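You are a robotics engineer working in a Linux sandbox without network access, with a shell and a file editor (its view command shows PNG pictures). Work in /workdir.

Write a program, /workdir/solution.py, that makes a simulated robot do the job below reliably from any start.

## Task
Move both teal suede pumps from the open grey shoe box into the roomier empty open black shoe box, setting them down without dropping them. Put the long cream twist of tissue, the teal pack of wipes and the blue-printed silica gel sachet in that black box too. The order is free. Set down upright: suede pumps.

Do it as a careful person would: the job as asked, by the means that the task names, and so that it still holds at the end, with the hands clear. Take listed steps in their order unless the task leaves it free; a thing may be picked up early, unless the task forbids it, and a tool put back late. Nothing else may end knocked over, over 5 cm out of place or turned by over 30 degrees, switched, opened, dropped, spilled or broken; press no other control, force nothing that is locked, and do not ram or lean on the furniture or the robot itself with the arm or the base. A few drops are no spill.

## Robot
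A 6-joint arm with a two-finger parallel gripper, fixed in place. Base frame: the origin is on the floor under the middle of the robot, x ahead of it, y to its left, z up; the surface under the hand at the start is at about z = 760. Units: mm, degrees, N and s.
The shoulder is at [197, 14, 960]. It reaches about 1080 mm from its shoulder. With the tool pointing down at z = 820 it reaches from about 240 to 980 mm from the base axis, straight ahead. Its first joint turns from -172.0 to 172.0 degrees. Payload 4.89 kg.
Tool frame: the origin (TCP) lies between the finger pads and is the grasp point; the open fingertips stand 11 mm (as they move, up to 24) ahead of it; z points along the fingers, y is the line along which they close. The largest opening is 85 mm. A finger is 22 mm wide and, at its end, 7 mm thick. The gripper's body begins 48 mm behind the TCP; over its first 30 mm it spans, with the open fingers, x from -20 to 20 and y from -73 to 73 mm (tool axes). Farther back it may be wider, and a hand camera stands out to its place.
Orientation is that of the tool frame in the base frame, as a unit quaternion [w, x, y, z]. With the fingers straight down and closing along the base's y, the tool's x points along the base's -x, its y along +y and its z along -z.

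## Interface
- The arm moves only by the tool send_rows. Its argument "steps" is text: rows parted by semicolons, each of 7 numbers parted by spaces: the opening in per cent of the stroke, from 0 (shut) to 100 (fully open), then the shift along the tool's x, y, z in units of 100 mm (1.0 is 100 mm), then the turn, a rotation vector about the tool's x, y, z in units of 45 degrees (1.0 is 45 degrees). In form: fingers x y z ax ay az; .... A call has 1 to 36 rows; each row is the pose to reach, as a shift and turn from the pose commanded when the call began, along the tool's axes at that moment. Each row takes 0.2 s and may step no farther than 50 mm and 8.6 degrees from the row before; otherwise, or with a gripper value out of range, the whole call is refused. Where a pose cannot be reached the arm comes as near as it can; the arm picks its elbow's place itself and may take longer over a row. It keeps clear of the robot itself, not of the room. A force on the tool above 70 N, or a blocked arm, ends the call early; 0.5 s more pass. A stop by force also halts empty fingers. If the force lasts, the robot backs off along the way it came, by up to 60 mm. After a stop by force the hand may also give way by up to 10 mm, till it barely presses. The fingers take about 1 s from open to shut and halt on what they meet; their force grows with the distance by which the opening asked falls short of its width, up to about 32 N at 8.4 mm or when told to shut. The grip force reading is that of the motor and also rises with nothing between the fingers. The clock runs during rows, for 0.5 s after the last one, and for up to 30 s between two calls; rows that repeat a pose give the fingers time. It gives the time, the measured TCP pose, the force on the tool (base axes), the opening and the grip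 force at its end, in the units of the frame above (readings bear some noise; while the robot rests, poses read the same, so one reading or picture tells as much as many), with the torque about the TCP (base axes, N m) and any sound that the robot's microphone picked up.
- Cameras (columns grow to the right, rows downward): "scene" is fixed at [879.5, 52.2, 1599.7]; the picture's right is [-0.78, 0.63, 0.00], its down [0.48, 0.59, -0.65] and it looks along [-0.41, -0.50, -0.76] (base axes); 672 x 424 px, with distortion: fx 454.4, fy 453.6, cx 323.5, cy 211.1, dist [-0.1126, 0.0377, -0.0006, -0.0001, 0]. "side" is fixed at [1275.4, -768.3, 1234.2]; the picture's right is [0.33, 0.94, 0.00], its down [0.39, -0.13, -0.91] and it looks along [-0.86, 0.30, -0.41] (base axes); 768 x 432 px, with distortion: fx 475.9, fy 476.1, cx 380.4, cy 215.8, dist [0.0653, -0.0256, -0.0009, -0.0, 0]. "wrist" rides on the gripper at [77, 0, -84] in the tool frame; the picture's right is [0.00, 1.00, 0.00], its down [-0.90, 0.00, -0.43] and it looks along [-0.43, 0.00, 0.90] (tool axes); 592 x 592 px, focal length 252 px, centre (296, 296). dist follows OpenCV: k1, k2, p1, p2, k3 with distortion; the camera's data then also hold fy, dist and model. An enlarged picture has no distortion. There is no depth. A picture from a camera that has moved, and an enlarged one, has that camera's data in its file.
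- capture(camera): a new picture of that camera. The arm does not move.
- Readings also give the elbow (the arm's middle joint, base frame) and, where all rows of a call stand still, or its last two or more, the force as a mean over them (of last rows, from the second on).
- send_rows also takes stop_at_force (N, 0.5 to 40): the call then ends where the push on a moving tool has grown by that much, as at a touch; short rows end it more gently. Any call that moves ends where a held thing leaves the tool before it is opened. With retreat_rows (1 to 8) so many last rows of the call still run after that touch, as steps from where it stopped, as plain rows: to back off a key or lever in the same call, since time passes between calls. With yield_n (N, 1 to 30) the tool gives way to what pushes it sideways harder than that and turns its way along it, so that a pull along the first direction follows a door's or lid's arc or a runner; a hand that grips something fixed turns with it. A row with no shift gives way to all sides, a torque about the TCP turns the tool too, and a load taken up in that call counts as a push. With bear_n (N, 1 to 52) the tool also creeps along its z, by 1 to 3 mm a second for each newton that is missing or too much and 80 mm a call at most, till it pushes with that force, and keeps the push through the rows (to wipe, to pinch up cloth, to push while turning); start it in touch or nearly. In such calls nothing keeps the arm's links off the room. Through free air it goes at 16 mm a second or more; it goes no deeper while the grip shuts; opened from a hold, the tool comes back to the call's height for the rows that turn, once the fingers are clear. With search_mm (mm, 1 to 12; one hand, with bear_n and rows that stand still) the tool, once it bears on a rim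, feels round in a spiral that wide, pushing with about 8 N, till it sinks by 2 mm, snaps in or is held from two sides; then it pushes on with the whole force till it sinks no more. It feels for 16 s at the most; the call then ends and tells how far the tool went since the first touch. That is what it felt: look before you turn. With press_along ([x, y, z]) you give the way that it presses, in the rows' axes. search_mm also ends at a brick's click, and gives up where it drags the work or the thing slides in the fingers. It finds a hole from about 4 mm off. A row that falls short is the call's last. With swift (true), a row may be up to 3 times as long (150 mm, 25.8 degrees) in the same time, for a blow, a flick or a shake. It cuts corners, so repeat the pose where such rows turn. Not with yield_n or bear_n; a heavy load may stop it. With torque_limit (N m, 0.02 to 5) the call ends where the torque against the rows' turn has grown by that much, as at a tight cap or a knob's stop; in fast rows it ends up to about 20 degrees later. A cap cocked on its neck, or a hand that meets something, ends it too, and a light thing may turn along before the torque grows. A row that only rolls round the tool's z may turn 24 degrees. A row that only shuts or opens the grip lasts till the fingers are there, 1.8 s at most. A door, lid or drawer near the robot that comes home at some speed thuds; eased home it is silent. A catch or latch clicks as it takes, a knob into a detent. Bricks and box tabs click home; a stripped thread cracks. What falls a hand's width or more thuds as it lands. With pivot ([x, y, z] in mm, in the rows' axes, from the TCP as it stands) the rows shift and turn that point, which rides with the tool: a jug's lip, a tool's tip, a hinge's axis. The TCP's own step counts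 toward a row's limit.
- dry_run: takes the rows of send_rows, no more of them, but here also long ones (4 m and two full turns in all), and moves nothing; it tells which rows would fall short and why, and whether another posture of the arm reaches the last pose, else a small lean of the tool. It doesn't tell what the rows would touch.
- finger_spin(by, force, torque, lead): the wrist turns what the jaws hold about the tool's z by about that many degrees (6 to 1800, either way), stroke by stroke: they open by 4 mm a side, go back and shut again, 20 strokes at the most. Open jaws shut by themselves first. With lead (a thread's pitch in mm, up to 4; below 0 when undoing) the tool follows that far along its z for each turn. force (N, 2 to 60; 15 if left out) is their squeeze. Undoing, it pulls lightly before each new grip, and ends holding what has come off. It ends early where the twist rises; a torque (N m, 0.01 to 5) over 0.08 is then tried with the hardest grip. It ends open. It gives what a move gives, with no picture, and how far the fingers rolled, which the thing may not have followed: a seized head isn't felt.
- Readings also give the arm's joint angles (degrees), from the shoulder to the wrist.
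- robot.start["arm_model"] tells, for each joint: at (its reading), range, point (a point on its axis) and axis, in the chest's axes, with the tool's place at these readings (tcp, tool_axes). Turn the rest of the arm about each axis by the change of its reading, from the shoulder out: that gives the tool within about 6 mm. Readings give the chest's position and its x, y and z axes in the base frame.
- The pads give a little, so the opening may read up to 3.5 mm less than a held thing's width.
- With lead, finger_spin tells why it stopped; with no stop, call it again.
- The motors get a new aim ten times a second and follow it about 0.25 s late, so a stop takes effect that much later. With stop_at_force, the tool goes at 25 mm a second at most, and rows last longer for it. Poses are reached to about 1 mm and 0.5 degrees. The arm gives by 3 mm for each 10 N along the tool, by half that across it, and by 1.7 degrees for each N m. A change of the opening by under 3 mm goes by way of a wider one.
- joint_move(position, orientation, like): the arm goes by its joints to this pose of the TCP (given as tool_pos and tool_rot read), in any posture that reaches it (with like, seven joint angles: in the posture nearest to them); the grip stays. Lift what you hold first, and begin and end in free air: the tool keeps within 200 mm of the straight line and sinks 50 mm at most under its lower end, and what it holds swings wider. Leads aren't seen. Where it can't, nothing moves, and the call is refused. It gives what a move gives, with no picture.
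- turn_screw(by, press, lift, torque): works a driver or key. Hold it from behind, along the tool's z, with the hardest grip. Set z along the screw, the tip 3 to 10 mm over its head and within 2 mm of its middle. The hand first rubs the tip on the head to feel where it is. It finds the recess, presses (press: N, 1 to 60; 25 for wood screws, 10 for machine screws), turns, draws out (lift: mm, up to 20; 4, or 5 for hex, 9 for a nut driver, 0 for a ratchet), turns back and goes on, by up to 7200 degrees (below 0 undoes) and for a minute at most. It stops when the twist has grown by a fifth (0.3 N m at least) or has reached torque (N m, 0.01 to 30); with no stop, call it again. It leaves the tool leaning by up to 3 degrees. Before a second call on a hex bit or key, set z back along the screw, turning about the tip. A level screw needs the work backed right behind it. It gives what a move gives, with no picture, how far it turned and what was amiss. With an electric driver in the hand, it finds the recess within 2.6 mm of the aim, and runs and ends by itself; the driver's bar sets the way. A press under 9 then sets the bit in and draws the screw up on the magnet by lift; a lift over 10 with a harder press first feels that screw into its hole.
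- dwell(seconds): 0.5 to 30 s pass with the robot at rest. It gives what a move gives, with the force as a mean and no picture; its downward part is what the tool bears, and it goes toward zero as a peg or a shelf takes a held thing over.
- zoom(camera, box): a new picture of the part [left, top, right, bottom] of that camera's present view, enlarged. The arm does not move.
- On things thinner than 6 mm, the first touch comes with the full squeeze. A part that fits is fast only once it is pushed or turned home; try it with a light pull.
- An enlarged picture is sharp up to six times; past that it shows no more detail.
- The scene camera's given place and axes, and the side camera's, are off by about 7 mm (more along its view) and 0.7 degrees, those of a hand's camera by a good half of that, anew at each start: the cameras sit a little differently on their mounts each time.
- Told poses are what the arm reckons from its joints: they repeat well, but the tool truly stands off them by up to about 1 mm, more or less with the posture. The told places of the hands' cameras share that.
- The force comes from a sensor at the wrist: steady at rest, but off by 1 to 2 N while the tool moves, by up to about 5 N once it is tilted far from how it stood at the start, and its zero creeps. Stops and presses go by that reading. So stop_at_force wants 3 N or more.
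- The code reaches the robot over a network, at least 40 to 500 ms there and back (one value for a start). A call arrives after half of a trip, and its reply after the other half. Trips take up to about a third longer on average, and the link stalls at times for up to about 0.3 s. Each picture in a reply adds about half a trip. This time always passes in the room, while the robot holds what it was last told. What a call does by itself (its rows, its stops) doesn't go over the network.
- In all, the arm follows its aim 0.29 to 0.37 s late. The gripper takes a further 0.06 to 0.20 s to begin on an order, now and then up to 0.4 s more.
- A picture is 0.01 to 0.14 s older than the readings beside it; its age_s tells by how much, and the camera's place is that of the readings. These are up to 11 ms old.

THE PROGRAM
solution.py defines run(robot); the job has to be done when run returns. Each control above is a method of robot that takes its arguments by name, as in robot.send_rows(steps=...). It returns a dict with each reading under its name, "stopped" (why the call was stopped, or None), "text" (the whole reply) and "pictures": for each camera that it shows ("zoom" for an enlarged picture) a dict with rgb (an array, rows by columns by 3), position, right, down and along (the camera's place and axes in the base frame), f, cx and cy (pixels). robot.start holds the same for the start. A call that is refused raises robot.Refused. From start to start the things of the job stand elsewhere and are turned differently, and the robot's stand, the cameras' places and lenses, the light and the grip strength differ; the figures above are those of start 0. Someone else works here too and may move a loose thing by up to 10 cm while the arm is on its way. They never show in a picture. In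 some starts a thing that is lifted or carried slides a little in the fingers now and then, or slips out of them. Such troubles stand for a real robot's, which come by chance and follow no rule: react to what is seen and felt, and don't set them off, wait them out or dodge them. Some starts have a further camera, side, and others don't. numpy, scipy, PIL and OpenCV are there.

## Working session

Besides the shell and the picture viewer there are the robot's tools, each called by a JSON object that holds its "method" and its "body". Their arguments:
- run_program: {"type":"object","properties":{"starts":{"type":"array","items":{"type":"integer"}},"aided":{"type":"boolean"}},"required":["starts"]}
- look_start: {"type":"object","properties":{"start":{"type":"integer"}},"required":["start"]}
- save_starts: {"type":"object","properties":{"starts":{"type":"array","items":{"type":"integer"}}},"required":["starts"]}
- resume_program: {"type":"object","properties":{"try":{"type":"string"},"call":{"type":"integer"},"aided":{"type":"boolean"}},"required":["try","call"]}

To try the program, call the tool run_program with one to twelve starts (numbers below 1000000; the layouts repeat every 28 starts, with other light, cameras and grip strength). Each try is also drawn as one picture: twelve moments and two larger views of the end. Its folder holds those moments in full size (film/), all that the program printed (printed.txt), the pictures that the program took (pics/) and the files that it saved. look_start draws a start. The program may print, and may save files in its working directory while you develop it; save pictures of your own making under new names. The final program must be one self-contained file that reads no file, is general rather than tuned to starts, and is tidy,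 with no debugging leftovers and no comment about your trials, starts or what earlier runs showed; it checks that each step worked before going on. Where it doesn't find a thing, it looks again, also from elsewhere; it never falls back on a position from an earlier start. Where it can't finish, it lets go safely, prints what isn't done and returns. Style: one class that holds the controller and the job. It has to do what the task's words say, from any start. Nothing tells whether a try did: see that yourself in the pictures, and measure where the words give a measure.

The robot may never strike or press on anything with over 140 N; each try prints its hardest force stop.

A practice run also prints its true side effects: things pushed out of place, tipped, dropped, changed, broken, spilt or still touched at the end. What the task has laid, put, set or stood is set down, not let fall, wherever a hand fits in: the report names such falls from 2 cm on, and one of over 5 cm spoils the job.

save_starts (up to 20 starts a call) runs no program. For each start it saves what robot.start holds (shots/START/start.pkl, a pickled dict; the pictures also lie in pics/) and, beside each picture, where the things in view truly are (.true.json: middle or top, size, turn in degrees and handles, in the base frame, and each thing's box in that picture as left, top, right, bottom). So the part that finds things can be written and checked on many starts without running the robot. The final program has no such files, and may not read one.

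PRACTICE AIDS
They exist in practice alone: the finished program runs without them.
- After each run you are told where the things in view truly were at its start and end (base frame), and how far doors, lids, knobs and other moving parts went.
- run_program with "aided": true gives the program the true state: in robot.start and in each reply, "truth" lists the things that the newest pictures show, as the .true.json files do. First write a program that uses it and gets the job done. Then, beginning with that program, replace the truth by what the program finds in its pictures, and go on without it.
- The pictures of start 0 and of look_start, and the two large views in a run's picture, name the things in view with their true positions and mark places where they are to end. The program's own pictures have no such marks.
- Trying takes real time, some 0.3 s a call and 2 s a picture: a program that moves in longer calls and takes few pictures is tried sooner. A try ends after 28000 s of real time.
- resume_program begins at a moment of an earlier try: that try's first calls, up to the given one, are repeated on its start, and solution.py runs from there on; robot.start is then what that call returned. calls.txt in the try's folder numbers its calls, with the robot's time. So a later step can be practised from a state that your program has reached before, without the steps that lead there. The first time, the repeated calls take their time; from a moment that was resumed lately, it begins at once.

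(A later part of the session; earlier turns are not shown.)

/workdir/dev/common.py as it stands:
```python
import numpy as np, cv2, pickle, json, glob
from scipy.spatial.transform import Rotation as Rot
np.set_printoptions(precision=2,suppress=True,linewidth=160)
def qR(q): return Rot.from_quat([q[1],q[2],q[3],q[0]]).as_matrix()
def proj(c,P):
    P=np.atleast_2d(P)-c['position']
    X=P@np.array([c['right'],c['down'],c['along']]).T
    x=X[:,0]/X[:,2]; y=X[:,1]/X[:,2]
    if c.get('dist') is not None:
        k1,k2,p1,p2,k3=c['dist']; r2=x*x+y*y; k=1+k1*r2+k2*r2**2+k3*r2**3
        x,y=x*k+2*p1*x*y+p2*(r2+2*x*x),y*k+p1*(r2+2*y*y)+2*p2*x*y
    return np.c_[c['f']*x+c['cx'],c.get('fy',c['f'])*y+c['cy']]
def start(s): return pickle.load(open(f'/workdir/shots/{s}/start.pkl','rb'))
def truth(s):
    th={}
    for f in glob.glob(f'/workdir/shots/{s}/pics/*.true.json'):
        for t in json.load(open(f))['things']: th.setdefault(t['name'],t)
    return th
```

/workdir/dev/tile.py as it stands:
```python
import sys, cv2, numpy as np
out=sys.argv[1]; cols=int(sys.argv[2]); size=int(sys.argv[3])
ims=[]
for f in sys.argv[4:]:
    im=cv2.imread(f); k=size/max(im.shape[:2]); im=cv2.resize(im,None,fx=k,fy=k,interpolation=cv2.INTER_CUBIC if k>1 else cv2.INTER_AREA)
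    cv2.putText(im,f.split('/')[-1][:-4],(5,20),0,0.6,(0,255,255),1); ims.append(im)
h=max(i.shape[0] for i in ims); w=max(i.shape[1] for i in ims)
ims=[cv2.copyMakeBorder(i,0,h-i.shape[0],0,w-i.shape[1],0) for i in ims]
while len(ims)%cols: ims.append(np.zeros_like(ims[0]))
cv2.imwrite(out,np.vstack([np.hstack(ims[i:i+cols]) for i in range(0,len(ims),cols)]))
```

View /workdir/dev/t.png

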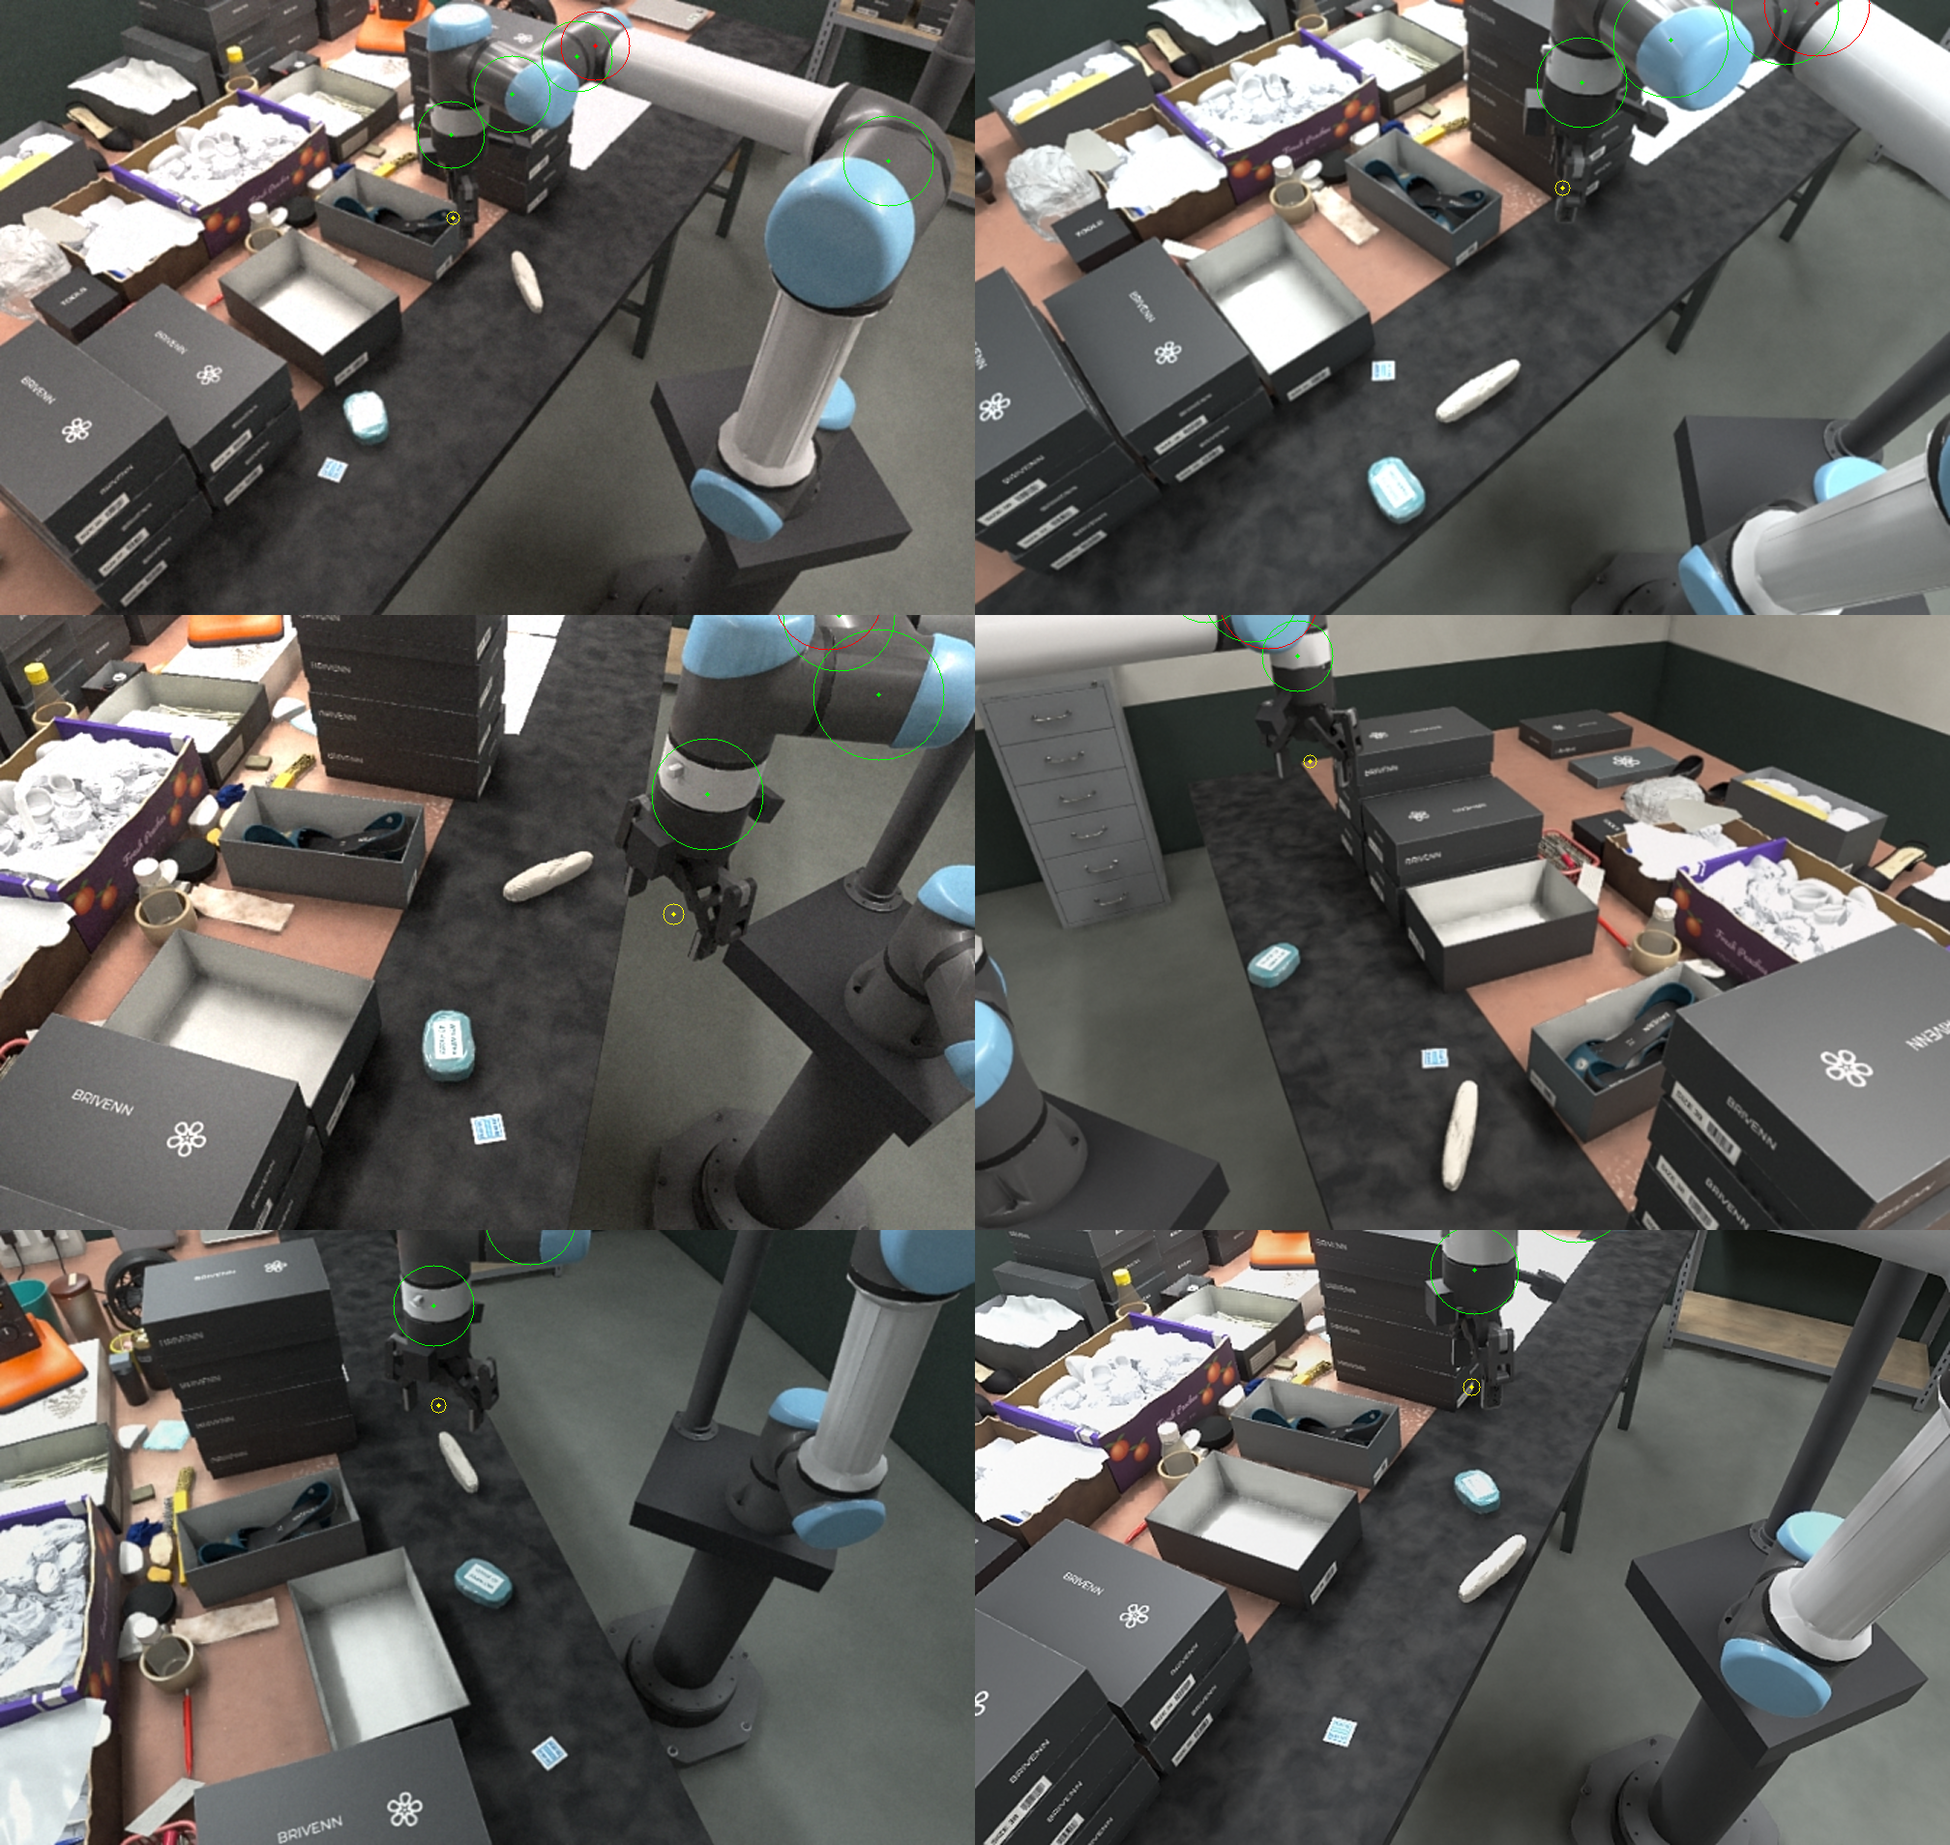

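```bash
cd /workdir; cat > dev/base.py <<'E'
import pickle
import numpy as np
from scipy.spatial.transform import Rotation as Rot

UP = np.array([0., 0., 1.])
def rot(axis, deg):
    axis = np.asarray(axis, float)
    return Rot.from_rotvec(axis / np.linalg.norm(axis) * deg, degrees=True).as_matrix()
def heading(deg):
    return np.array([np.cos(np.radians(deg)), np.sin(np.radians(deg)), 0.])
def down(yaw, pitch=0.0, roll=0.0):
    """yaw: direction the camera looks to (tool -x). pitch>0: fingers point forward; roll>0: fingers point left."""
    return rot(UP, yaw) @ rot([0, 1, 0], -pitch) @ rot([1, 0, 0], roll) @ np.diag([-1., 1, -1])
def arm(p, R):
    W = p - 241.8 * R[:, 2] - [60, 0, 960]
    r = np.hypot(*W[:2]); q0 = np.arctan2(W[1], W[0]) - np.arcsin(134 / r)
    e = np.array([np.cos(q0), np.sin(q0), 0]); n = np.array([-e[1], e[0], 0])
    d = np.cross(R[:, 2], n); d /= np.linalg.norm(d)
    P5 = W - 100 * d; L = np.hypot(P5 @ e, P5[2])
    return L, P5 - 127 * n + [60, 0, 960], n

class Job:
    def __init__(s, robot):
        s.robot = robot; s.r = robot.start; s.open = 100.; s.log = []; s.truth = {}
        s.note(robot.start)
    def note(s, r):
        for t in r.get('truth', []): s.truth[t['name']] = t
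    def pose(s):
        q = s.r['tool_rot']
        return np.array(s.r['tool_pos'], float), Rot.from_quat([q[1], q[2], q[3], q[0]]).as_matrix()
    def move(s, p, R=None, step=40, hold=0, **kw):
        p0, R0 = s.pose(); p = np.array(p, float); R = R0 if R is None else R
        assert arm(p, R)[0] < 812, (p, arm(p, R))
        d = R0.T @ (p - p0); rv = Rot.from_matrix(R0.T @ R).as_rotvec(degrees=True)
        n = int(max(1, np.ceil(np.linalg.norm(d) / step), np.ceil(np.linalg.norm(rv) / 8)))
        rows = [[s.open, *(d * k / n / 100), *(rv * k / n / 45)] for k in range(1, n + 1)]
        rows += [rows[-1]] * hold
        s.r = s.robot.send_rows(steps='; '.join(' '.join(f'{v:.5f}' for v in r) for r in rows), **kw)
        s.say('move', p)
    def grip(s, mm, n=1):
        s.open = float(np.clip(mm / 85 * 100, 0, 100))
        s.r = s.robot.send_rows(steps='; '.join([f'{s.open:.2f} 0 0 0 0 0 0'] * n)); s.say('grip', mm)
    def say(s, what, p):
        r = s.r
        extra = [l for l in r['text'].split('\n') if not l.startswith(('time', 'tool_', 'ft_force:', 'wrist_t', 'grip_', 'joint', 'elbow', 'chest'))]
        print(what, np.round(p, 1), '->', r['tool_pos'], 'F', r['ft_force'], 'T', r['wrist_torque'], 'w', r['grip_width'], r['grip_force'], r['stopped'], extra)
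    def snap(s, name, camera='wrist', box=None):
        r = s.robot.capture(camera=camera) if box is None else s.robot.zoom(camera=camera, box=[int(b) for b in box])
        s.note(r); s.log.append((name, s.pose(), r)); pickle.dump(s.log, open('log.pkl', 'wb'))
        return r
    def zoom_at(s, name, camera, P, half):
        c = s.robot.start['pictures'][camera]
        X = np.array([c['right'], c['down'], c['along']]) @ (np.array(P) - c['position'])
        u = c['f'] * X[:2] / X[2] + [c['cx'], c['cy']]; h = half * c['f'] / X[2]
        H, W = c['rgb'].shape[:2]
        try: s.snap(name, camera, [max(0, u[0] - h), max(0, u[1] - .63 * h), min(W, u[0] + h), min(H, u[1] + .63 * h)])
        except s.robot.Refused as e: print(e)
E
cat > dev/ex1.py <<'E'
def run(robot):
    j = Job(robot); t = j.truth
    c = (np.array(t['left suede pump']['centre']) + t['right suede pump']['centre']) / 2; c[2] = 0
    u = heading(-38); v = heading(52)
    j.move([480, -400, 1100], down(-45)); j.snap('s0')
    j.move([480, -400, 1100], down(45)); j.snap('s1')
    j.move([480, -400, 1100], down(110)); j.snap('s2')
    j.move([480, -400, 1100], down(-45))
    j.move([480, -400, 1100], down(-135)); j.snap('s3')
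    j.move([480, -400, 1100], down(-190)); j.snap('s4')
    j.move([480, -400, 1100], down(-45))
    for name, p, R in [('a', c + 20 * u + [0, 0, 1000], down(-38, -5)),
                       ('b', c - 80 * u + [0, 0, 920], down(-38)),
                       ('c', c + 0 * u + [0, 0, 910], down(-38)),
                       ('d', c + 70 * u + [0, 0, 910], down(-38)),
                       ('e', c + 70 * u + 60 * v + [0, 0, 910], down(-38)),
                       ('f', c - 30 * u + 60 * v + [0, 0, 910], down(-38)),
                       ('g', c - 60 * u + 30 * v + [0, 0, 910], down(-128)),
                       ('h', c + 60 * u + 30 * v + [0, 0, 910], down(-128)),
                       ('i', c + 0 * u + 0 * v + [0, 0, 910], down(-128)),
                       ('j', c + 0 * u + 60 * v + [0, 0, 910], down(-38)),
                       ('k', c + 0 * u + 60 * v + [0, 0, 910], down(52)),
                       ('l', c + 50 * u + 10 * v + [0, 0, 910], down(52)),
                       ('m', c - 60 * u + 10 * v + [0, 0, 910], down(52)),
                       ]:
        j.move(p, R); j.snap(name)
        if name in 'acdgh': j.snap(name + 'z', box=[120, 20, 472, 372])
    print(j.truth)
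E
cat dev/base.py dev/ex1.py > solution.py
```

```text
(no output)
```

{"method": "run_program", "body": {"starts": [6], "aided": true}}

```text
start 6: the program ran to its end; ended at 53 s after 43 calls; force stops 0; side effects: none; picture: runs/004_start6/film.png
truly, at the start (base frame, mm): left suede pump middle [536.0, -633.0, 803.0], turned 52.0 degrees; black shoe box top [742.0, -389.0, 762.0], turned -137.0 degrees; right suede pump middle [506.0, -682.0, 803.0], turned -128.0 degrees; tissue twist middle [270.0, -562.0, 777.0], turned -45.0 degrees; leather pump box middle [742.0, -389.0, 809.0], turned -137.0 degrees; sealed wipes pack middle [485.0, -343.0, 773.0], turned -55.0 degrees; silica gel sachet middle [719.0, -73.0, 762.0], turned -153.0 degrees; shoe box lid middle [888.0, -247.0, 909.0], turned -136.0 degrees; shoe box middle [888.0, -247.0, 893.0], turned -135.0 degrees
truly, at the end (base frame, mm): left suede pump middle [536.0, -633.0, 803.0], turned 52.0 degrees; right suede pump middle [506.0, -682.0, 803.0], turned -128.0 degrees; tissue twist middle [270.0, -562.0, 777.0], turned -45.0 degrees; leather pump box middle [742.0, -389.0, 809.0], turned -137.0 degrees; sealed wipes pack middle [485.0, -343.0, 773.0], turned -55.0 degrees; silica gel sachet middle [719.0, -73.0, 762.0], turned -153.0 degrees; shoe box middle [520.0, -659.0, 809.0], turned -131.0 degrees; polishing rag middle [678.0, -645.0, 764.0], its own corners [[601.0, -606.0, 766.0], [639.0, -568.0, 766.0], [746.0, -684.0, 784.0], [712.0, -717.0, 772.0]], 34% lying open; crepe rubber middle [618.0, -837.0, 772.0], turned -135.0 degrees; crepe rubber middle [659.0, -805.0, 769.0], turned -135.0 degrees; bottle cap middle [778.0, -659.0, 877.0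], turned -135.0 degrees; shoe brush middle [552.0, -860.0, 770.0], turned -135.0 degrees; polish tin lid middle [712.0, -772.0, 781.0], turned -135.0 degrees; shoe box lid middle [275.0, -848.0, 909.0], turned -135.0 degrees; polish tin middle [712.0, -772.0, 772.0], turned -135.0 degrees; shoe box middle [276.0, -845.0, 983.0], turned -135.0 degrees
, 'yaw': -55.0, 'tilt': 0, 'foot_top_z': [760.0, 786.0]}, 'silica gel sachet': {'name': 'silica gel sachet', 'centre': [719.0, -73.0, 762.0], 'size': [34.0, 36.0, 4.0], 'yaw': -153.0, 'tilt': 0, 'foot_top_z': [760.0, 764.0]}, 'shoe box lid': {'name': 'shoe box lid', 'centre': [275.0, -848.0, 909.0], 'size': [190.0, 290.0, 62.0], 'yaw': -135.0, 'tilt': 0, 'foot_top_z': [878.0, 940.0]}, 'shoe box': {'name': 'shoe box', 'centre': [520.0, -659.0, 809.0], 'size': [134.0, 281.0, 97.0], 'yaw': -131.0, 'tilt': 0, 'foot_top_z': [760.0, 857.0]}, 'bottle cap': {'name': 'bottle cap', 'centre': [778.0, -659.0, 877.0], 'size': [34.0, 34.0, 18.0], 'yaw': -135.0, 'tilt': 0, 'foot_top_z': [868.0, 886.0]}, 'polishing rag': {'name': 'polishing rag', 'centre': [678.0, -645.0, 764.0], 'corners': [[724.0, -720.0, 761.0], [747.0, -687.0, 776.0], [638.0, -567.0, 764.0], [601.0, -606.0, 766.0]], 'top_z': 784.0, 'own_corners': [[601.0, -606.0, 766.0], [639.0, -568.0, 766.0], [746.0, -684.0, 784.0], [712.0, -717.0, 772.0]], 'lies_open': 0.34}, 'crepe rubber': {'name': 'crepe rubber', 'centre': [659.0, -805.0, 769.0], 'size': [38.0, 41.0, 18.0], 'yaw': -135.0, 'tilt': 0, 'foot_top_z': [760.0, 778.0]}, 'polish tin lid': {'name': 'polish tin lid', 'centre': [712.0, -772.0, 781.0], 'size': [85.0, 85.0, 14.0], 'yaw': -135.0, 'tilt': 0, 'foot_top_z': [774.0, 787.0]}, 'small bottle': {'name': 'small bottle', 'centre': [778.0, -659.0, 821.0], 'size': [50.0,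 50.0, 123.0], 'yaw': -135.0, 'tilt': 0, 'foot_top_z': [760.0, 883.0]}, 'packed size 39 shoe box': {'name': 'packed size 39 shoe box', 'centre': [285.0, -839.0, 1073.0], 'size': [183.0, 283.0, 87.0], 'yaw': -135.0, 'tilt': 0, 'foot_top_z': [1029.0, 1117.0]}, 'polish tin': {'name': 'polish tin', 'centre': [712.0, -772.0, 772.0], 'size': [78.0, 78.0, 24.0], 'yaw': -135.0, 'tilt': 0, 'foot_top_z': [760.0, 784.0]}, 'shoe brush': {'name': 'shoe brush', 'centre': [552.0, -860.0, 770.0], 'size': [290.0, 60.0, 20.0], 'yaw': -135.0, 'tilt': 0, 'foot_top_z': [760.0, 780.0]}, 'cotton pad': {'name': 'cotton pad', 'centre': [757.0, -752.0, 786.0], 'corners': [[770.0, -769.0, 784.0], [780.0, -745.0, 778.0], [742.0, -736.0, 788.0], [740.0, -767.0, 794.0]], 'top_z': 794.0, 'own_corners': [[749.0, -733.0, 783.0], [736.0, -760.0, 794.0], [763.0, -774.0, 787.0], [780.0, -745.0, 778.0]], 'lies_open': 1.0}, 'tape roll': {'name': 'tape roll', 'centre': [778.0, -659.0, 782.0], 'size': [80.0, 78.0, 45.0], 'yaw': -135.0, 'tilt': 0, 'foot_top_z': [760.0, 805.0]}}
```

```bash
cd /workdir; cat > dev/ba.py <<'E'
from common import *
from scipy.optimize import least_squares
import itertools
def camR(c): 
    U,_,V=np.linalg.svd(np.array([c['right'],c['down'],c['along']]).T); return U@V
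def correct(c,x):
    R=camR(c); R2=R@Rot.from_rotvec(x[3:6],degrees=True).as_matrix()
    return dict(c,position=c['position']+R@x[:3],right=R2[:,0],down=R2[:,1],along=R2[:,2])
def rays(c,uv,off=0.0):
    d=np.c_[(uv[:,0]+off-c['cx'])/c['f'],(uv[:,1]+off-c['cy'])/c['f'],np.ones(len(uv))]@np.array([c['right'],c['down'],c['along']])
    return d/np.linalg.norm(d,axis=1,keepdims=True)
def feats(c):
    g=cv2.cvtColor(c['rgb'],cv2.COLOR_RGB2GRAY)
    g=cv2.createCLAHE(3,(4,4)).apply(g)
    m=np.zeros(g.shape,np.uint8); m[:int(c['cy']+c['f']*0.13)]=255
    k,d=cv2.SIFT_create(contrastThreshold=0.015,enable_precise_upscale=True).detectAndCompute(g,m)
    return np.array([p.pt for p in k]),d
def gap(a,b,ua,ub):
    da,db=rays(a,ua),rays(b,ub); n=np.cross(da,db); s=np.linalg.norm(n,axis=1); w=b['position']-a['position']
    ta=np.cross(w,db).__mul__(n).sum(1)/s**2; tb=np.cross(w,da).__mul__(n).sum(1)/s**2
    P=(a['position']+da*ta[:,None]+b['position']+db*tb[:,None])/2
    return (n@w)/s/np.hypot(ta,tb)*252,P,s
def calib(cams,verbose=True):
    F=[feats(c) for c in cams]; M=[]
    for i,j in itertools.combinations(range(len(cams)),2):
        m=[a for a,b in cv2.BFMatcher().knnMatch(F[i][1],F[j][1],k=2) if a.distance<0.8*b.distance]
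        if not m: continue
        ua=F[i][0][[a.queryIdx for a in m]]; ub=F[j][0][[a.trainIdx for a in m]]
        e,P,s=gap(cams[i],cams[j],ua,ub); ok=(abs(e)<12)&(P[:,2]>700)&(P[:,2]<1000)&(s>0.1)
        if ok.sum()>5: M.append((i,j,ua[ok],ub[ok]))
    def res(x):
        cc=[correct(c,x) for c in cams]
        return np.concatenate([gap(cc[i],cc[j],a,b)[0] for i,j,a,b in M]+[x/[6,6,8,.6,.6,.6]*.3])
    x=np.zeros(6)
    for fs in (3,1,.4): r=least_squares(res,x,loss='cauchy',f_scale=fs); x=r.x
    cc=[correct(c,x) for c in cams]
    z=np.concatenate([gap(cc[i],cc[j],a,b)[1][:,2] for i,j,a,b in M]); z=z[abs(z-760)<12]
    if verbose: print(x,len(r.fun),np.median(abs(r.fun)),'z',np.median(z),len(z))
    return x
if __name__=='__main__':
    log=pickle.load(open('/workdir/runs/004_start6/log.pkl','rb'))
    cams={n:list(r['pictures'].values())[0] for n,p,r in log}
    calib([cams[k] for k in ['s0','s1','s2','s3','s4']])
    calib([cams[k] for k in ['s0','s1','s3']])
    calib([cams[k] for k in cams if k[0]!='s' and k[-1]!='z'])
    calib([cams[k] for k in cams if k[-1]!='z'])
    calib([cams[k] for k in cams if k[-1]=='z'])
    print(calib([cams[k] for k in cams]))
E
cd dev; time python3 ba.py; cd ../runs/004_start6/pics; ls *zoom.png *wrist.png | tr '\n' ' '; python3 /workdir/dev/tile.py /workdir/dev/t.png 3 592 $(ls *zoom.png) $(ls *wrist.png | tail -1)
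```

```text
[ -2.48   3.55 -25.5   -0.2   -0.21  -0.57] 1515 0.1923725070807709 z 762.4903576554229 1274
[ -2.03  -0.33 -21.44  -0.14  -0.34  -0.34] 447 0.19579190252578582 z 750.7268888341036 93
[-1.64 -2.1  -6.94 -0.26 -0.56  0.08] 2564 0.1689543139043248 z 760.7265999325158 1546
[-2.17 -2.11 -6.63 -0.23 -0.44  0.1 ] 4923 0.20955315609642225 z 760.5451870036918 3422
[-1.47 -5.11 -2.53 -0.5  -0.61  0.05] 437 0.08596272319635911 z 755.9467447134452 112
[-2.18 -2.48 -5.66 -0.21 -0.44  0.08] 7467 0.2153858505027288 z 759.6459165564764 4567
[-2.18 -2.48 -5.66 -0.21 -0.44  0.08]
000_wrist.png 002_wrist.png 005_wrist.png 007_wrist.png 011_wrist.png 014_wrist.png 018_wrist.png 019_zoom.png 021_wrist.png 023_wrist.png 024_zoom.png 027_wrist.png 028_zoom.png 030_wrist.png 032_wrist.png 035_wrist.png 036_zoom.png 038_wrist.png 039_zoom.png 041_wrist.png 044_wrist.png 046_wrist.png 048_wrist.png 051_wrist.png /workdir/dev/ba.py:22: RuntimeWarning: invalid value encountered in divide
  return (n@w)/s/np.hypot(ta,tb)*252,P,s

real	0m18.327s
user	0m27.870s
sys	0m0.749s
```

View /workdir/dev/t.png

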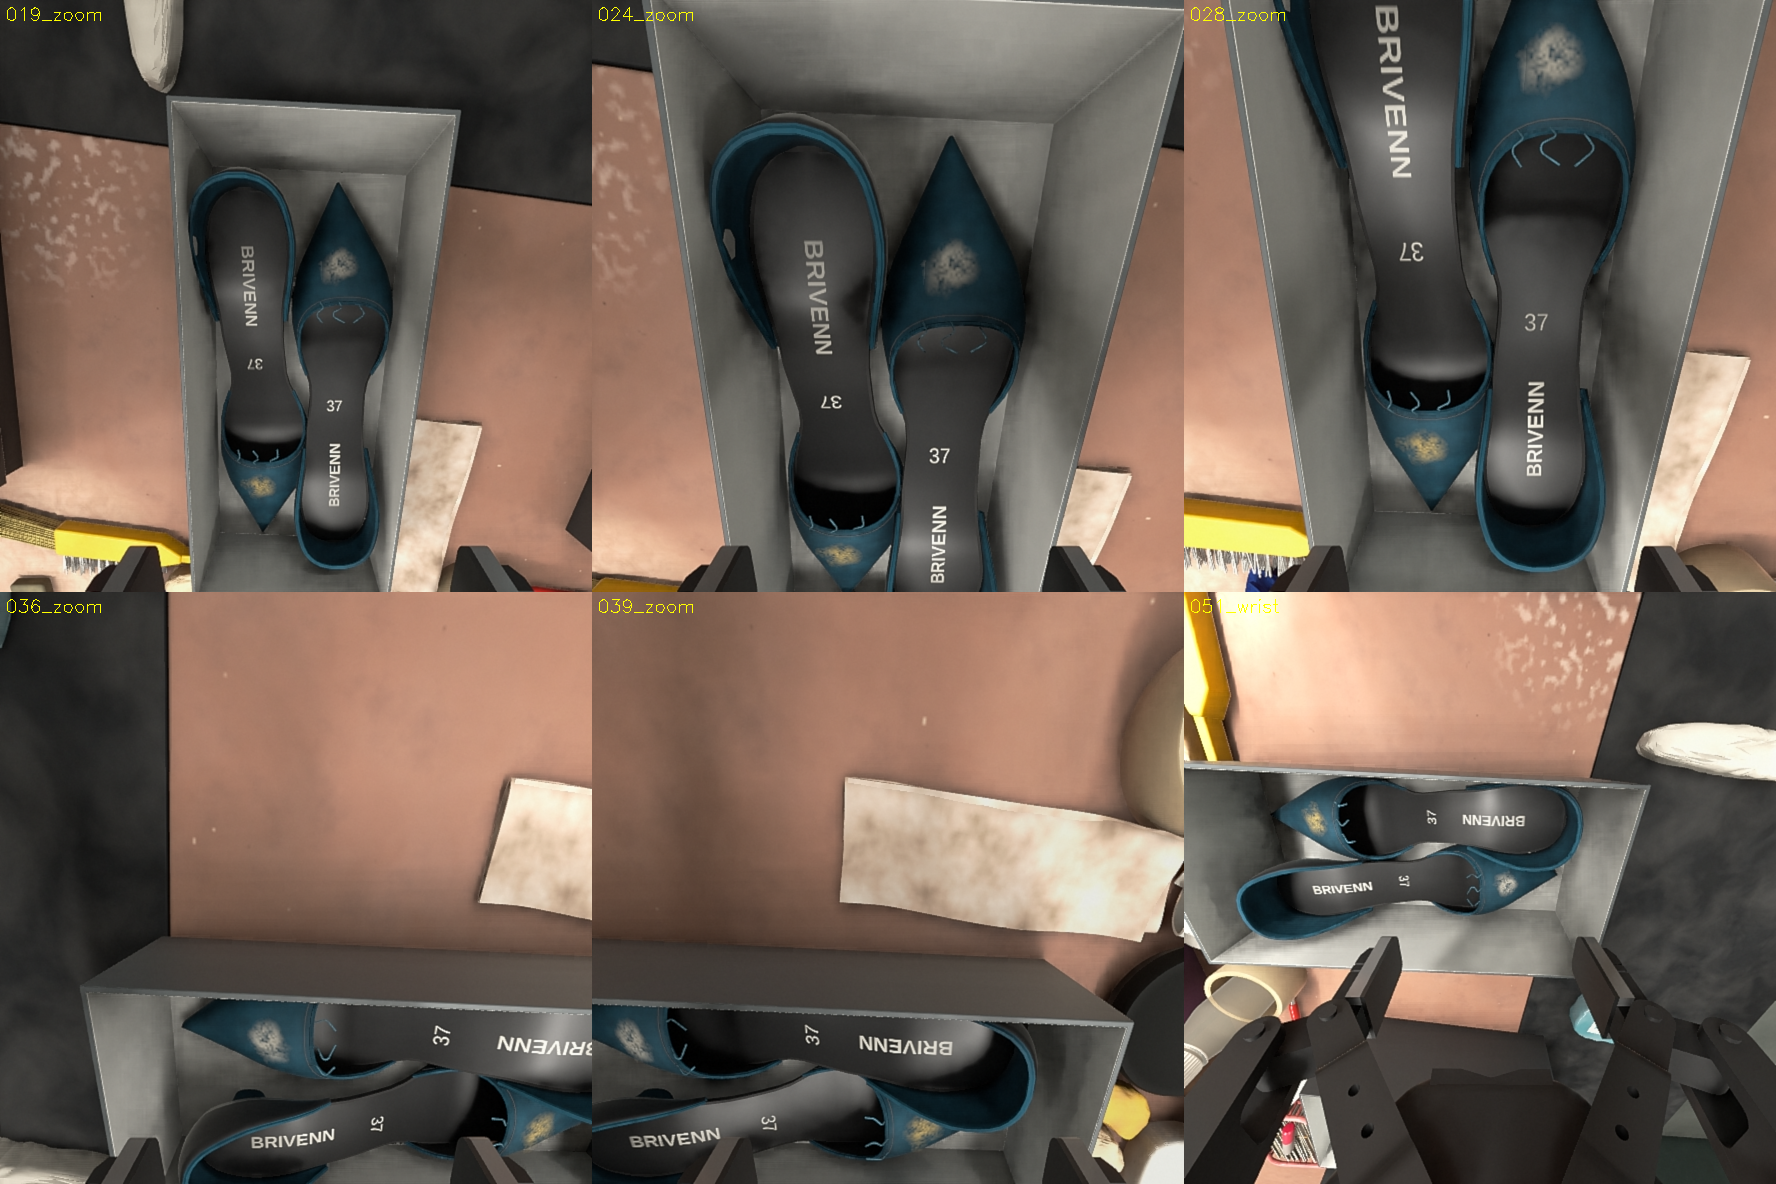

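```bash
cd /workdir/dev; cat > tri.py <<'E'
from ba import *
log=pickle.load(open('/workdir/runs/004_start6/log.pkl','rb'))
x=np.array([-2.18,-2.48,-5.66,-0.21,-0.44,0.08])
cams={n:correct(list(r['pictures'].values())[0],x) for n,p,r in log}
def tri(obs):
    A=np.zeros((3,3)); b=np.zeros(3)
    for n,uv in obs.items():
        d=rays(cams[n],np.array([uv],float))[0]; M=np.eye(3)-np.outer(d,d); A+=M; b+=M@cams[n]['position']
    return np.linalg.solve(A,b)
def loc(P,c,yaw): return Rot.from_euler('z',-yaw,degrees=True).apply(P-np.array([c[0],c[1],762]))
L=((536,-633),52); Rr=((506,-682),-128)
if __name__=='__main__':
  for name,sh,obs in [('L toe',L,{'az':(338,182),'cz':(359,136)}),('L 37',L,{'az':(334,406),'cz':(347,456),'dz':(352,323),'gz':(442,443),'hz':(220,443)}),
   ('R 37',Rr,{'az':(255,364),'cz':(239,402),'dz':(227,251),'gz':(376,531),'hz':(176,531)}),('R toe',Rr,{'az':(263,531),'dz':(248,511)}),
   ('L heeltop',L,{'az':(336,568),'dz':(352,570)}),('R heeltop',Rr,{'az':(243,175),'cz':(203,126)}),
   ('L throat',L,{'az':(342,301),'cz':(361,322),'dz':(370,126)}),
   ('L vampend r',L,{'az':(372,373),'cz':(397,412),'dz':(409,274)}),('L vampend l',L,{'az':(306,374),'cz':(311,412),'dz':(310,274)}),
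   ('R cntend l',Rr,{'az':(217,320),'cz':(183,346),'dz':(158,166)}),('R cntend r',Rr,{'az':(288,319),'cz':(283,346),'dz':(275,166)}),
   ('L cntend r',L,{'az':(367,449),'cz':(391,512),'dz':(400,390)}),
   ('L N',L,{'az':(334,446),'cz':(347,509),'dz':(352,385)}),('L B',L,{'az':(335,503),'cz':(346,579),'dz':(351,472)}),
   ('L stain',L,{'az':(338,264),'cz':(358,266),'dz':(370,60)}),
   ]:
    print(name,loc(tri(obs),*sh))
  # orthophoto at waist height
  c=cams['dz']; ims=[]
  for n in ('dz','m'):
    c=cams[n]; xs,ys=np.meshgrid(np.arange(-150,150,.25),np.arange(-100,50,.25))
    P=Rot.from_euler('z',52,degrees=True).apply(np.c_[ys.ravel(),xs.ravel(),0*xs.ravel()])+[536,-633,762+30]
    uv=proj(c,P).astype(np.float32); im=cv2.remap(c['rgb'][:,:,::-1],uv[:,0].reshape(xs.shape),uv[:,1].reshape(xs.shape),1)
    im=(255*(im/255)**.6).astype(np.uint8)
    for k in range(-140,150,20): cv2.line(im,((k+150)*4,0),((k+150)*4,600),(0,255,0) if k else (0,0,255),1)
    for k in range(-100,50,20): cv2.line(im,(0,(k+100)*4),(1200,(k+100)*4),(0,255,0) if k else (0,0,255),1)
    ims.append(im)
  cv2.imwrite('t.png',np.vstack(ims))
E
python3 tri.py
```

```text
L toe [ -5.79 127.25   5.57]
L 37 [ -6.15 -17.93  24.77]
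R 37 [  6.06 -19.43  24.83]
R toe [  3.96 113.19  29.36]
L heeltop [  -6.51 -122.69   77.18]
R heeltop [   2.53 -119.85   81.96]
L throat [-4.58 53.87 39.58]
L vampend r [22.14  3.07 11.16]
L vampend l [-26.11   3.24  12.46]
R cntend l [ 29.19 -49.28  35.08]
R cntend r [-17.29 -49.28  34.61]
L cntend r [ 18.7  -49.02  31.83]
L N [ -5.96 -45.73  34.24]
L B [ -4.91 -89.36  40.79]
L stain [-5.81 76.09 29.43]
```

View /workdir/dev/t.png

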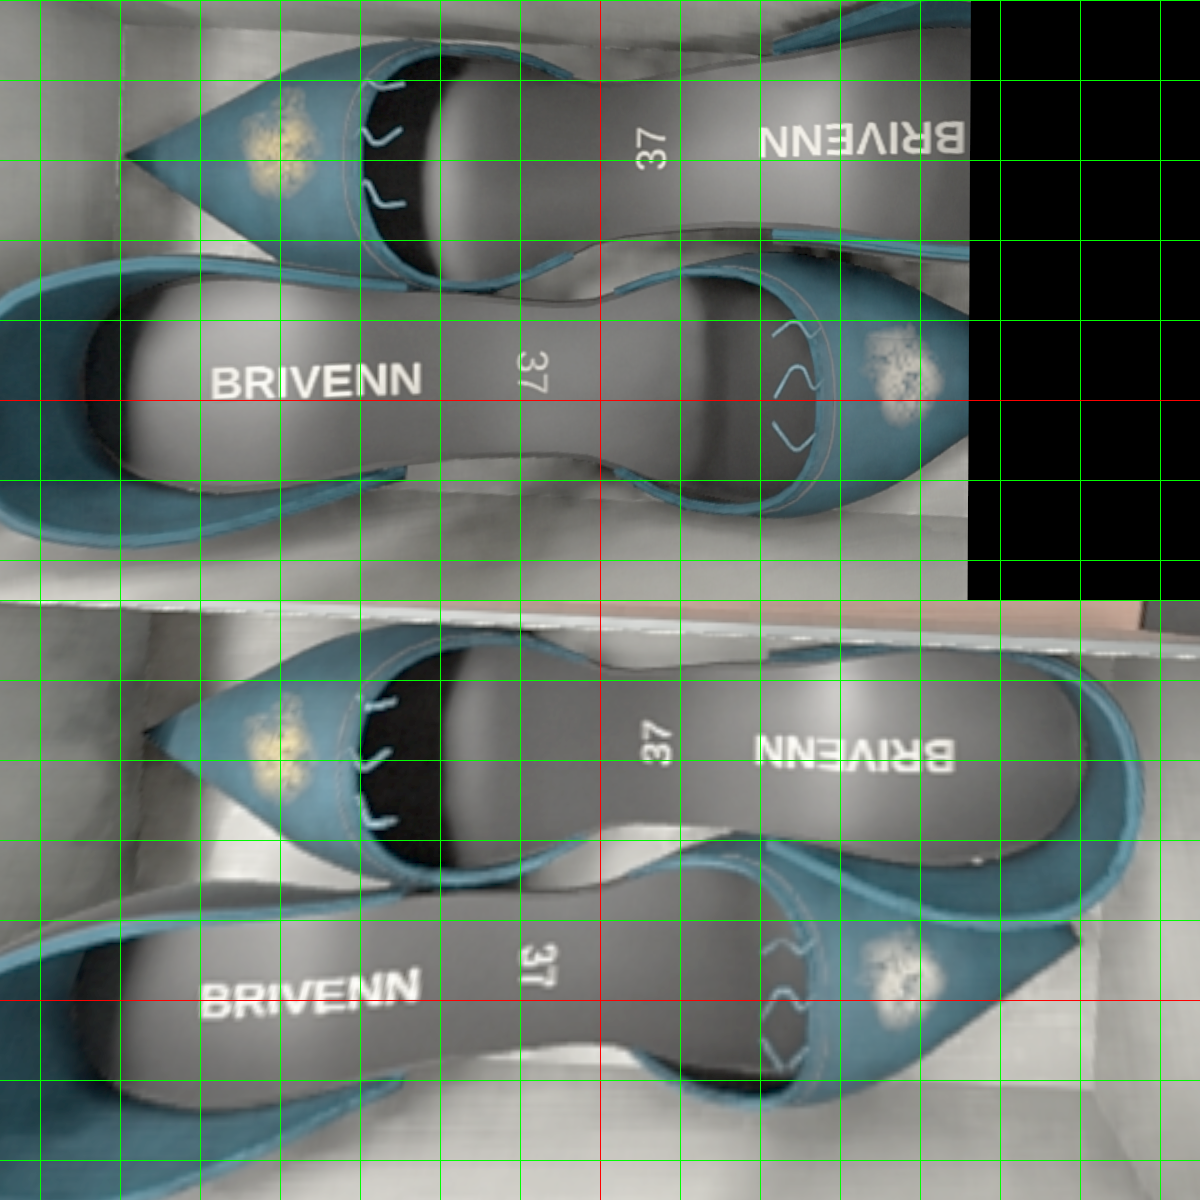

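```bash
cd /workdir/dev; cat > ov.py <<'E'
from tri import *
from scipy.interpolate import PchipInterpolator as PI
def curve(pts,n=60):
    pts=np.array(pts,float); t=np.r_[0,np.cumsum(np.linalg.norm(np.diff(pts,axis=0),axis=1))]
    return PI(t,pts)(np.linspace(0,t[-1],n))
def sym(h): return [(-x,y,z) for x,y,z in h[:-1]]+h[::-1]
top=sym([(23.5,-49,34),(26,-65,48),(28,-80,60),(28,-95,70),(24,-108,76),(15,-118,79),(0,-122,80)])
sole=sym([(20,0,14),(19.5,-10,21),(20,-20,25),(21,-35,30),(22.5,-49,33),(25,-70,38),(25.5,-90,41),(22,-105,42),(13,-116,43),(0,-120,43)])
def world(P,sh,dx): return Rot.from_euler('z',sh[1],degrees=True).apply(np.array(P)+[dx,0,0])+[*sh[0],762]
ims=[]
for n in ['cz','dz','gz','hz','m','e']:
    c=cams[n]; im=(255*(c['rgb'][:,:,::-1]/255)**.6).astype(np.uint8); k=3
    im=cv2.resize(im,None,fx=k,fy=k,interpolation=cv2.INTER_CUBIC)
    for sh,dx in ((L,-5.5),(Rr,5.5)):
        for cv,col in ((top,(0,0,255)),(sole,(0,255,0))):
            for u in proj(c,world(curve(cv),sh,dx)): cv2.circle(im,tuple(((u+.5)*k).astype(int)),2,col,-1)
    sh,dx=(Rr,5.5) if n in('cz','gz') else (L,-5.5)
    u=((proj(c,world([(0,-75,50)],sh,dx))[0])*k).astype(int); h=380 if n[-1]=='z' else 240
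    im=cv2.getRectSubPix(im,(2*h,2*h),(float(u[0]),float(u[1]))); ims.append(cv2.resize(im,(600,600)))
cv2.imwrite('t.png',np.vstack([np.hstack(ims[:3]),np.hstack(ims[3:])]))
E
python3 ov.py
```

```text
(no output)
```

View /workdir/dev/t.png

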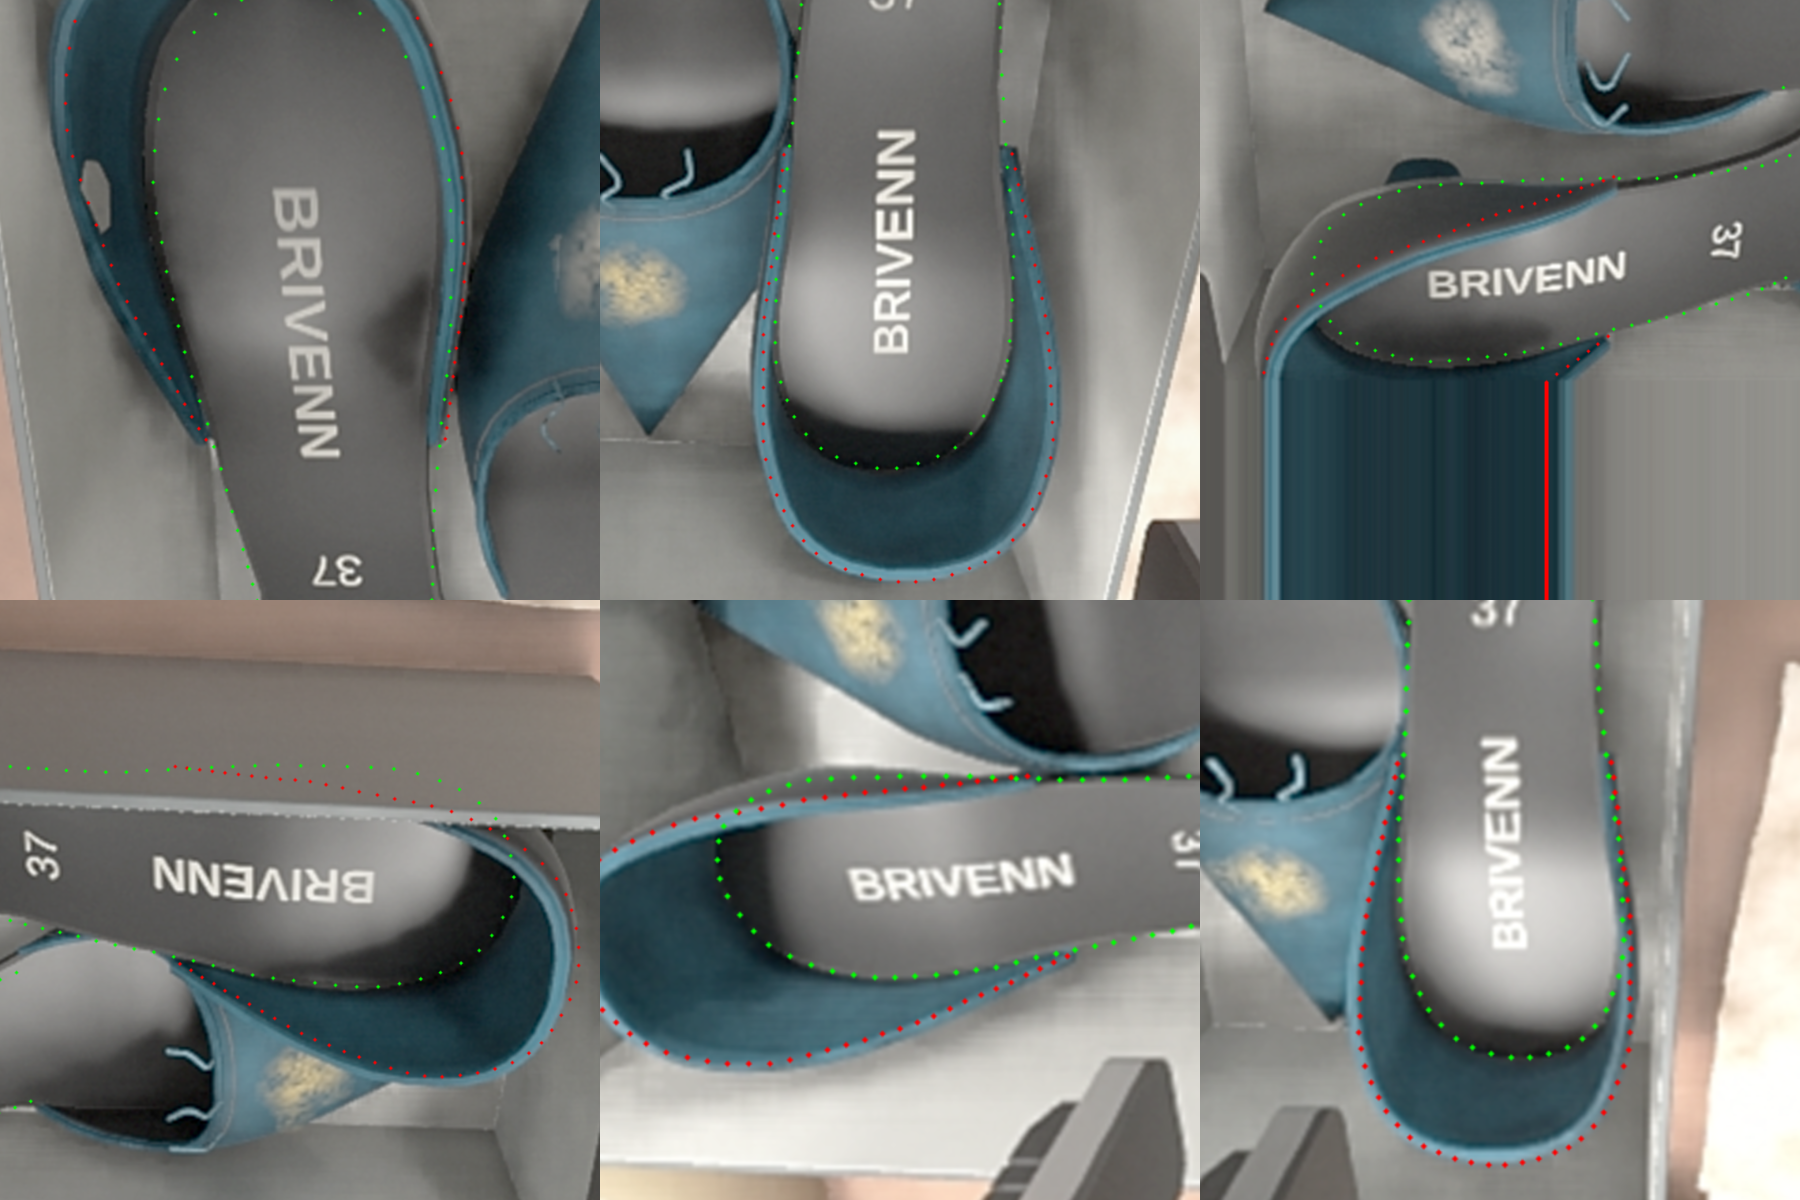

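```bash
cd /workdir; cat > dev/ex2.py <<'E'
def run(robot):
    j = Job(robot); t = j.truth
    def at(name, x, y, z):
        s = t[name]; return rot(UP, s['yaw']) @ [x, y, z] + [*s['centre'][:2], 762]
    j.move([480, -400, 1100], down(-45)); j.snap('s0')
    j.grip(26)
    g = at('right suede pump', -22, -85, 69); R = down(-38)
    j.move(g + [0, 0, 90], R); j.move(g + [0, 0, 60], R, hold=4); j.snap('pre')
    j.move(g, R, step=10, stop_at_force=5); j.snap('at')
    j.grip(0); j.grip(0, 4); j.snap('shut')
    j.move(g + [0, 0, 30], R, step=10, hold=4); j.snap('l30')
    j.move(g + [0, 0, 150], R, step=20, hold=4); j.snap('l150')
    c = g + [0, 0, 130] + 85 * heading(-38)
    j.zoom_at('sc', 'scene', c, 200); j.zoom_at('si', 'side', c, 200)
    p = np.array([400, -430, 1000.])
    j.move(p, R, step=25, hold=4); j.snap('mv')
    c = p - [0, 0, 20] + 85 * heading(-38)
    j.zoom_at('sc2', 'scene', c, 170); j.zoom_at('si2', 'side', c, 170)
    j.move(p, down(-128), hold=4); j.snap('mv2')
    c = p - [0, 0, 20] + 85 * heading(-128)
    j.zoom_at('sc3', 'scene', c, 170); j.zoom_at('si3', 'side', c, 170)
    j.move(p, down(-128), hold=25); j.snap('mv3')
    for n, a, r in j.log: print(n, [(x['centre'], x['yaw'], x['tilt'], x['foot_top_z']) for x in r['truth'] if x['name'] == 'right suede pump'])
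E
cat dev/base.py dev/ex2.py > solution.py
```

```text
(no output)
```

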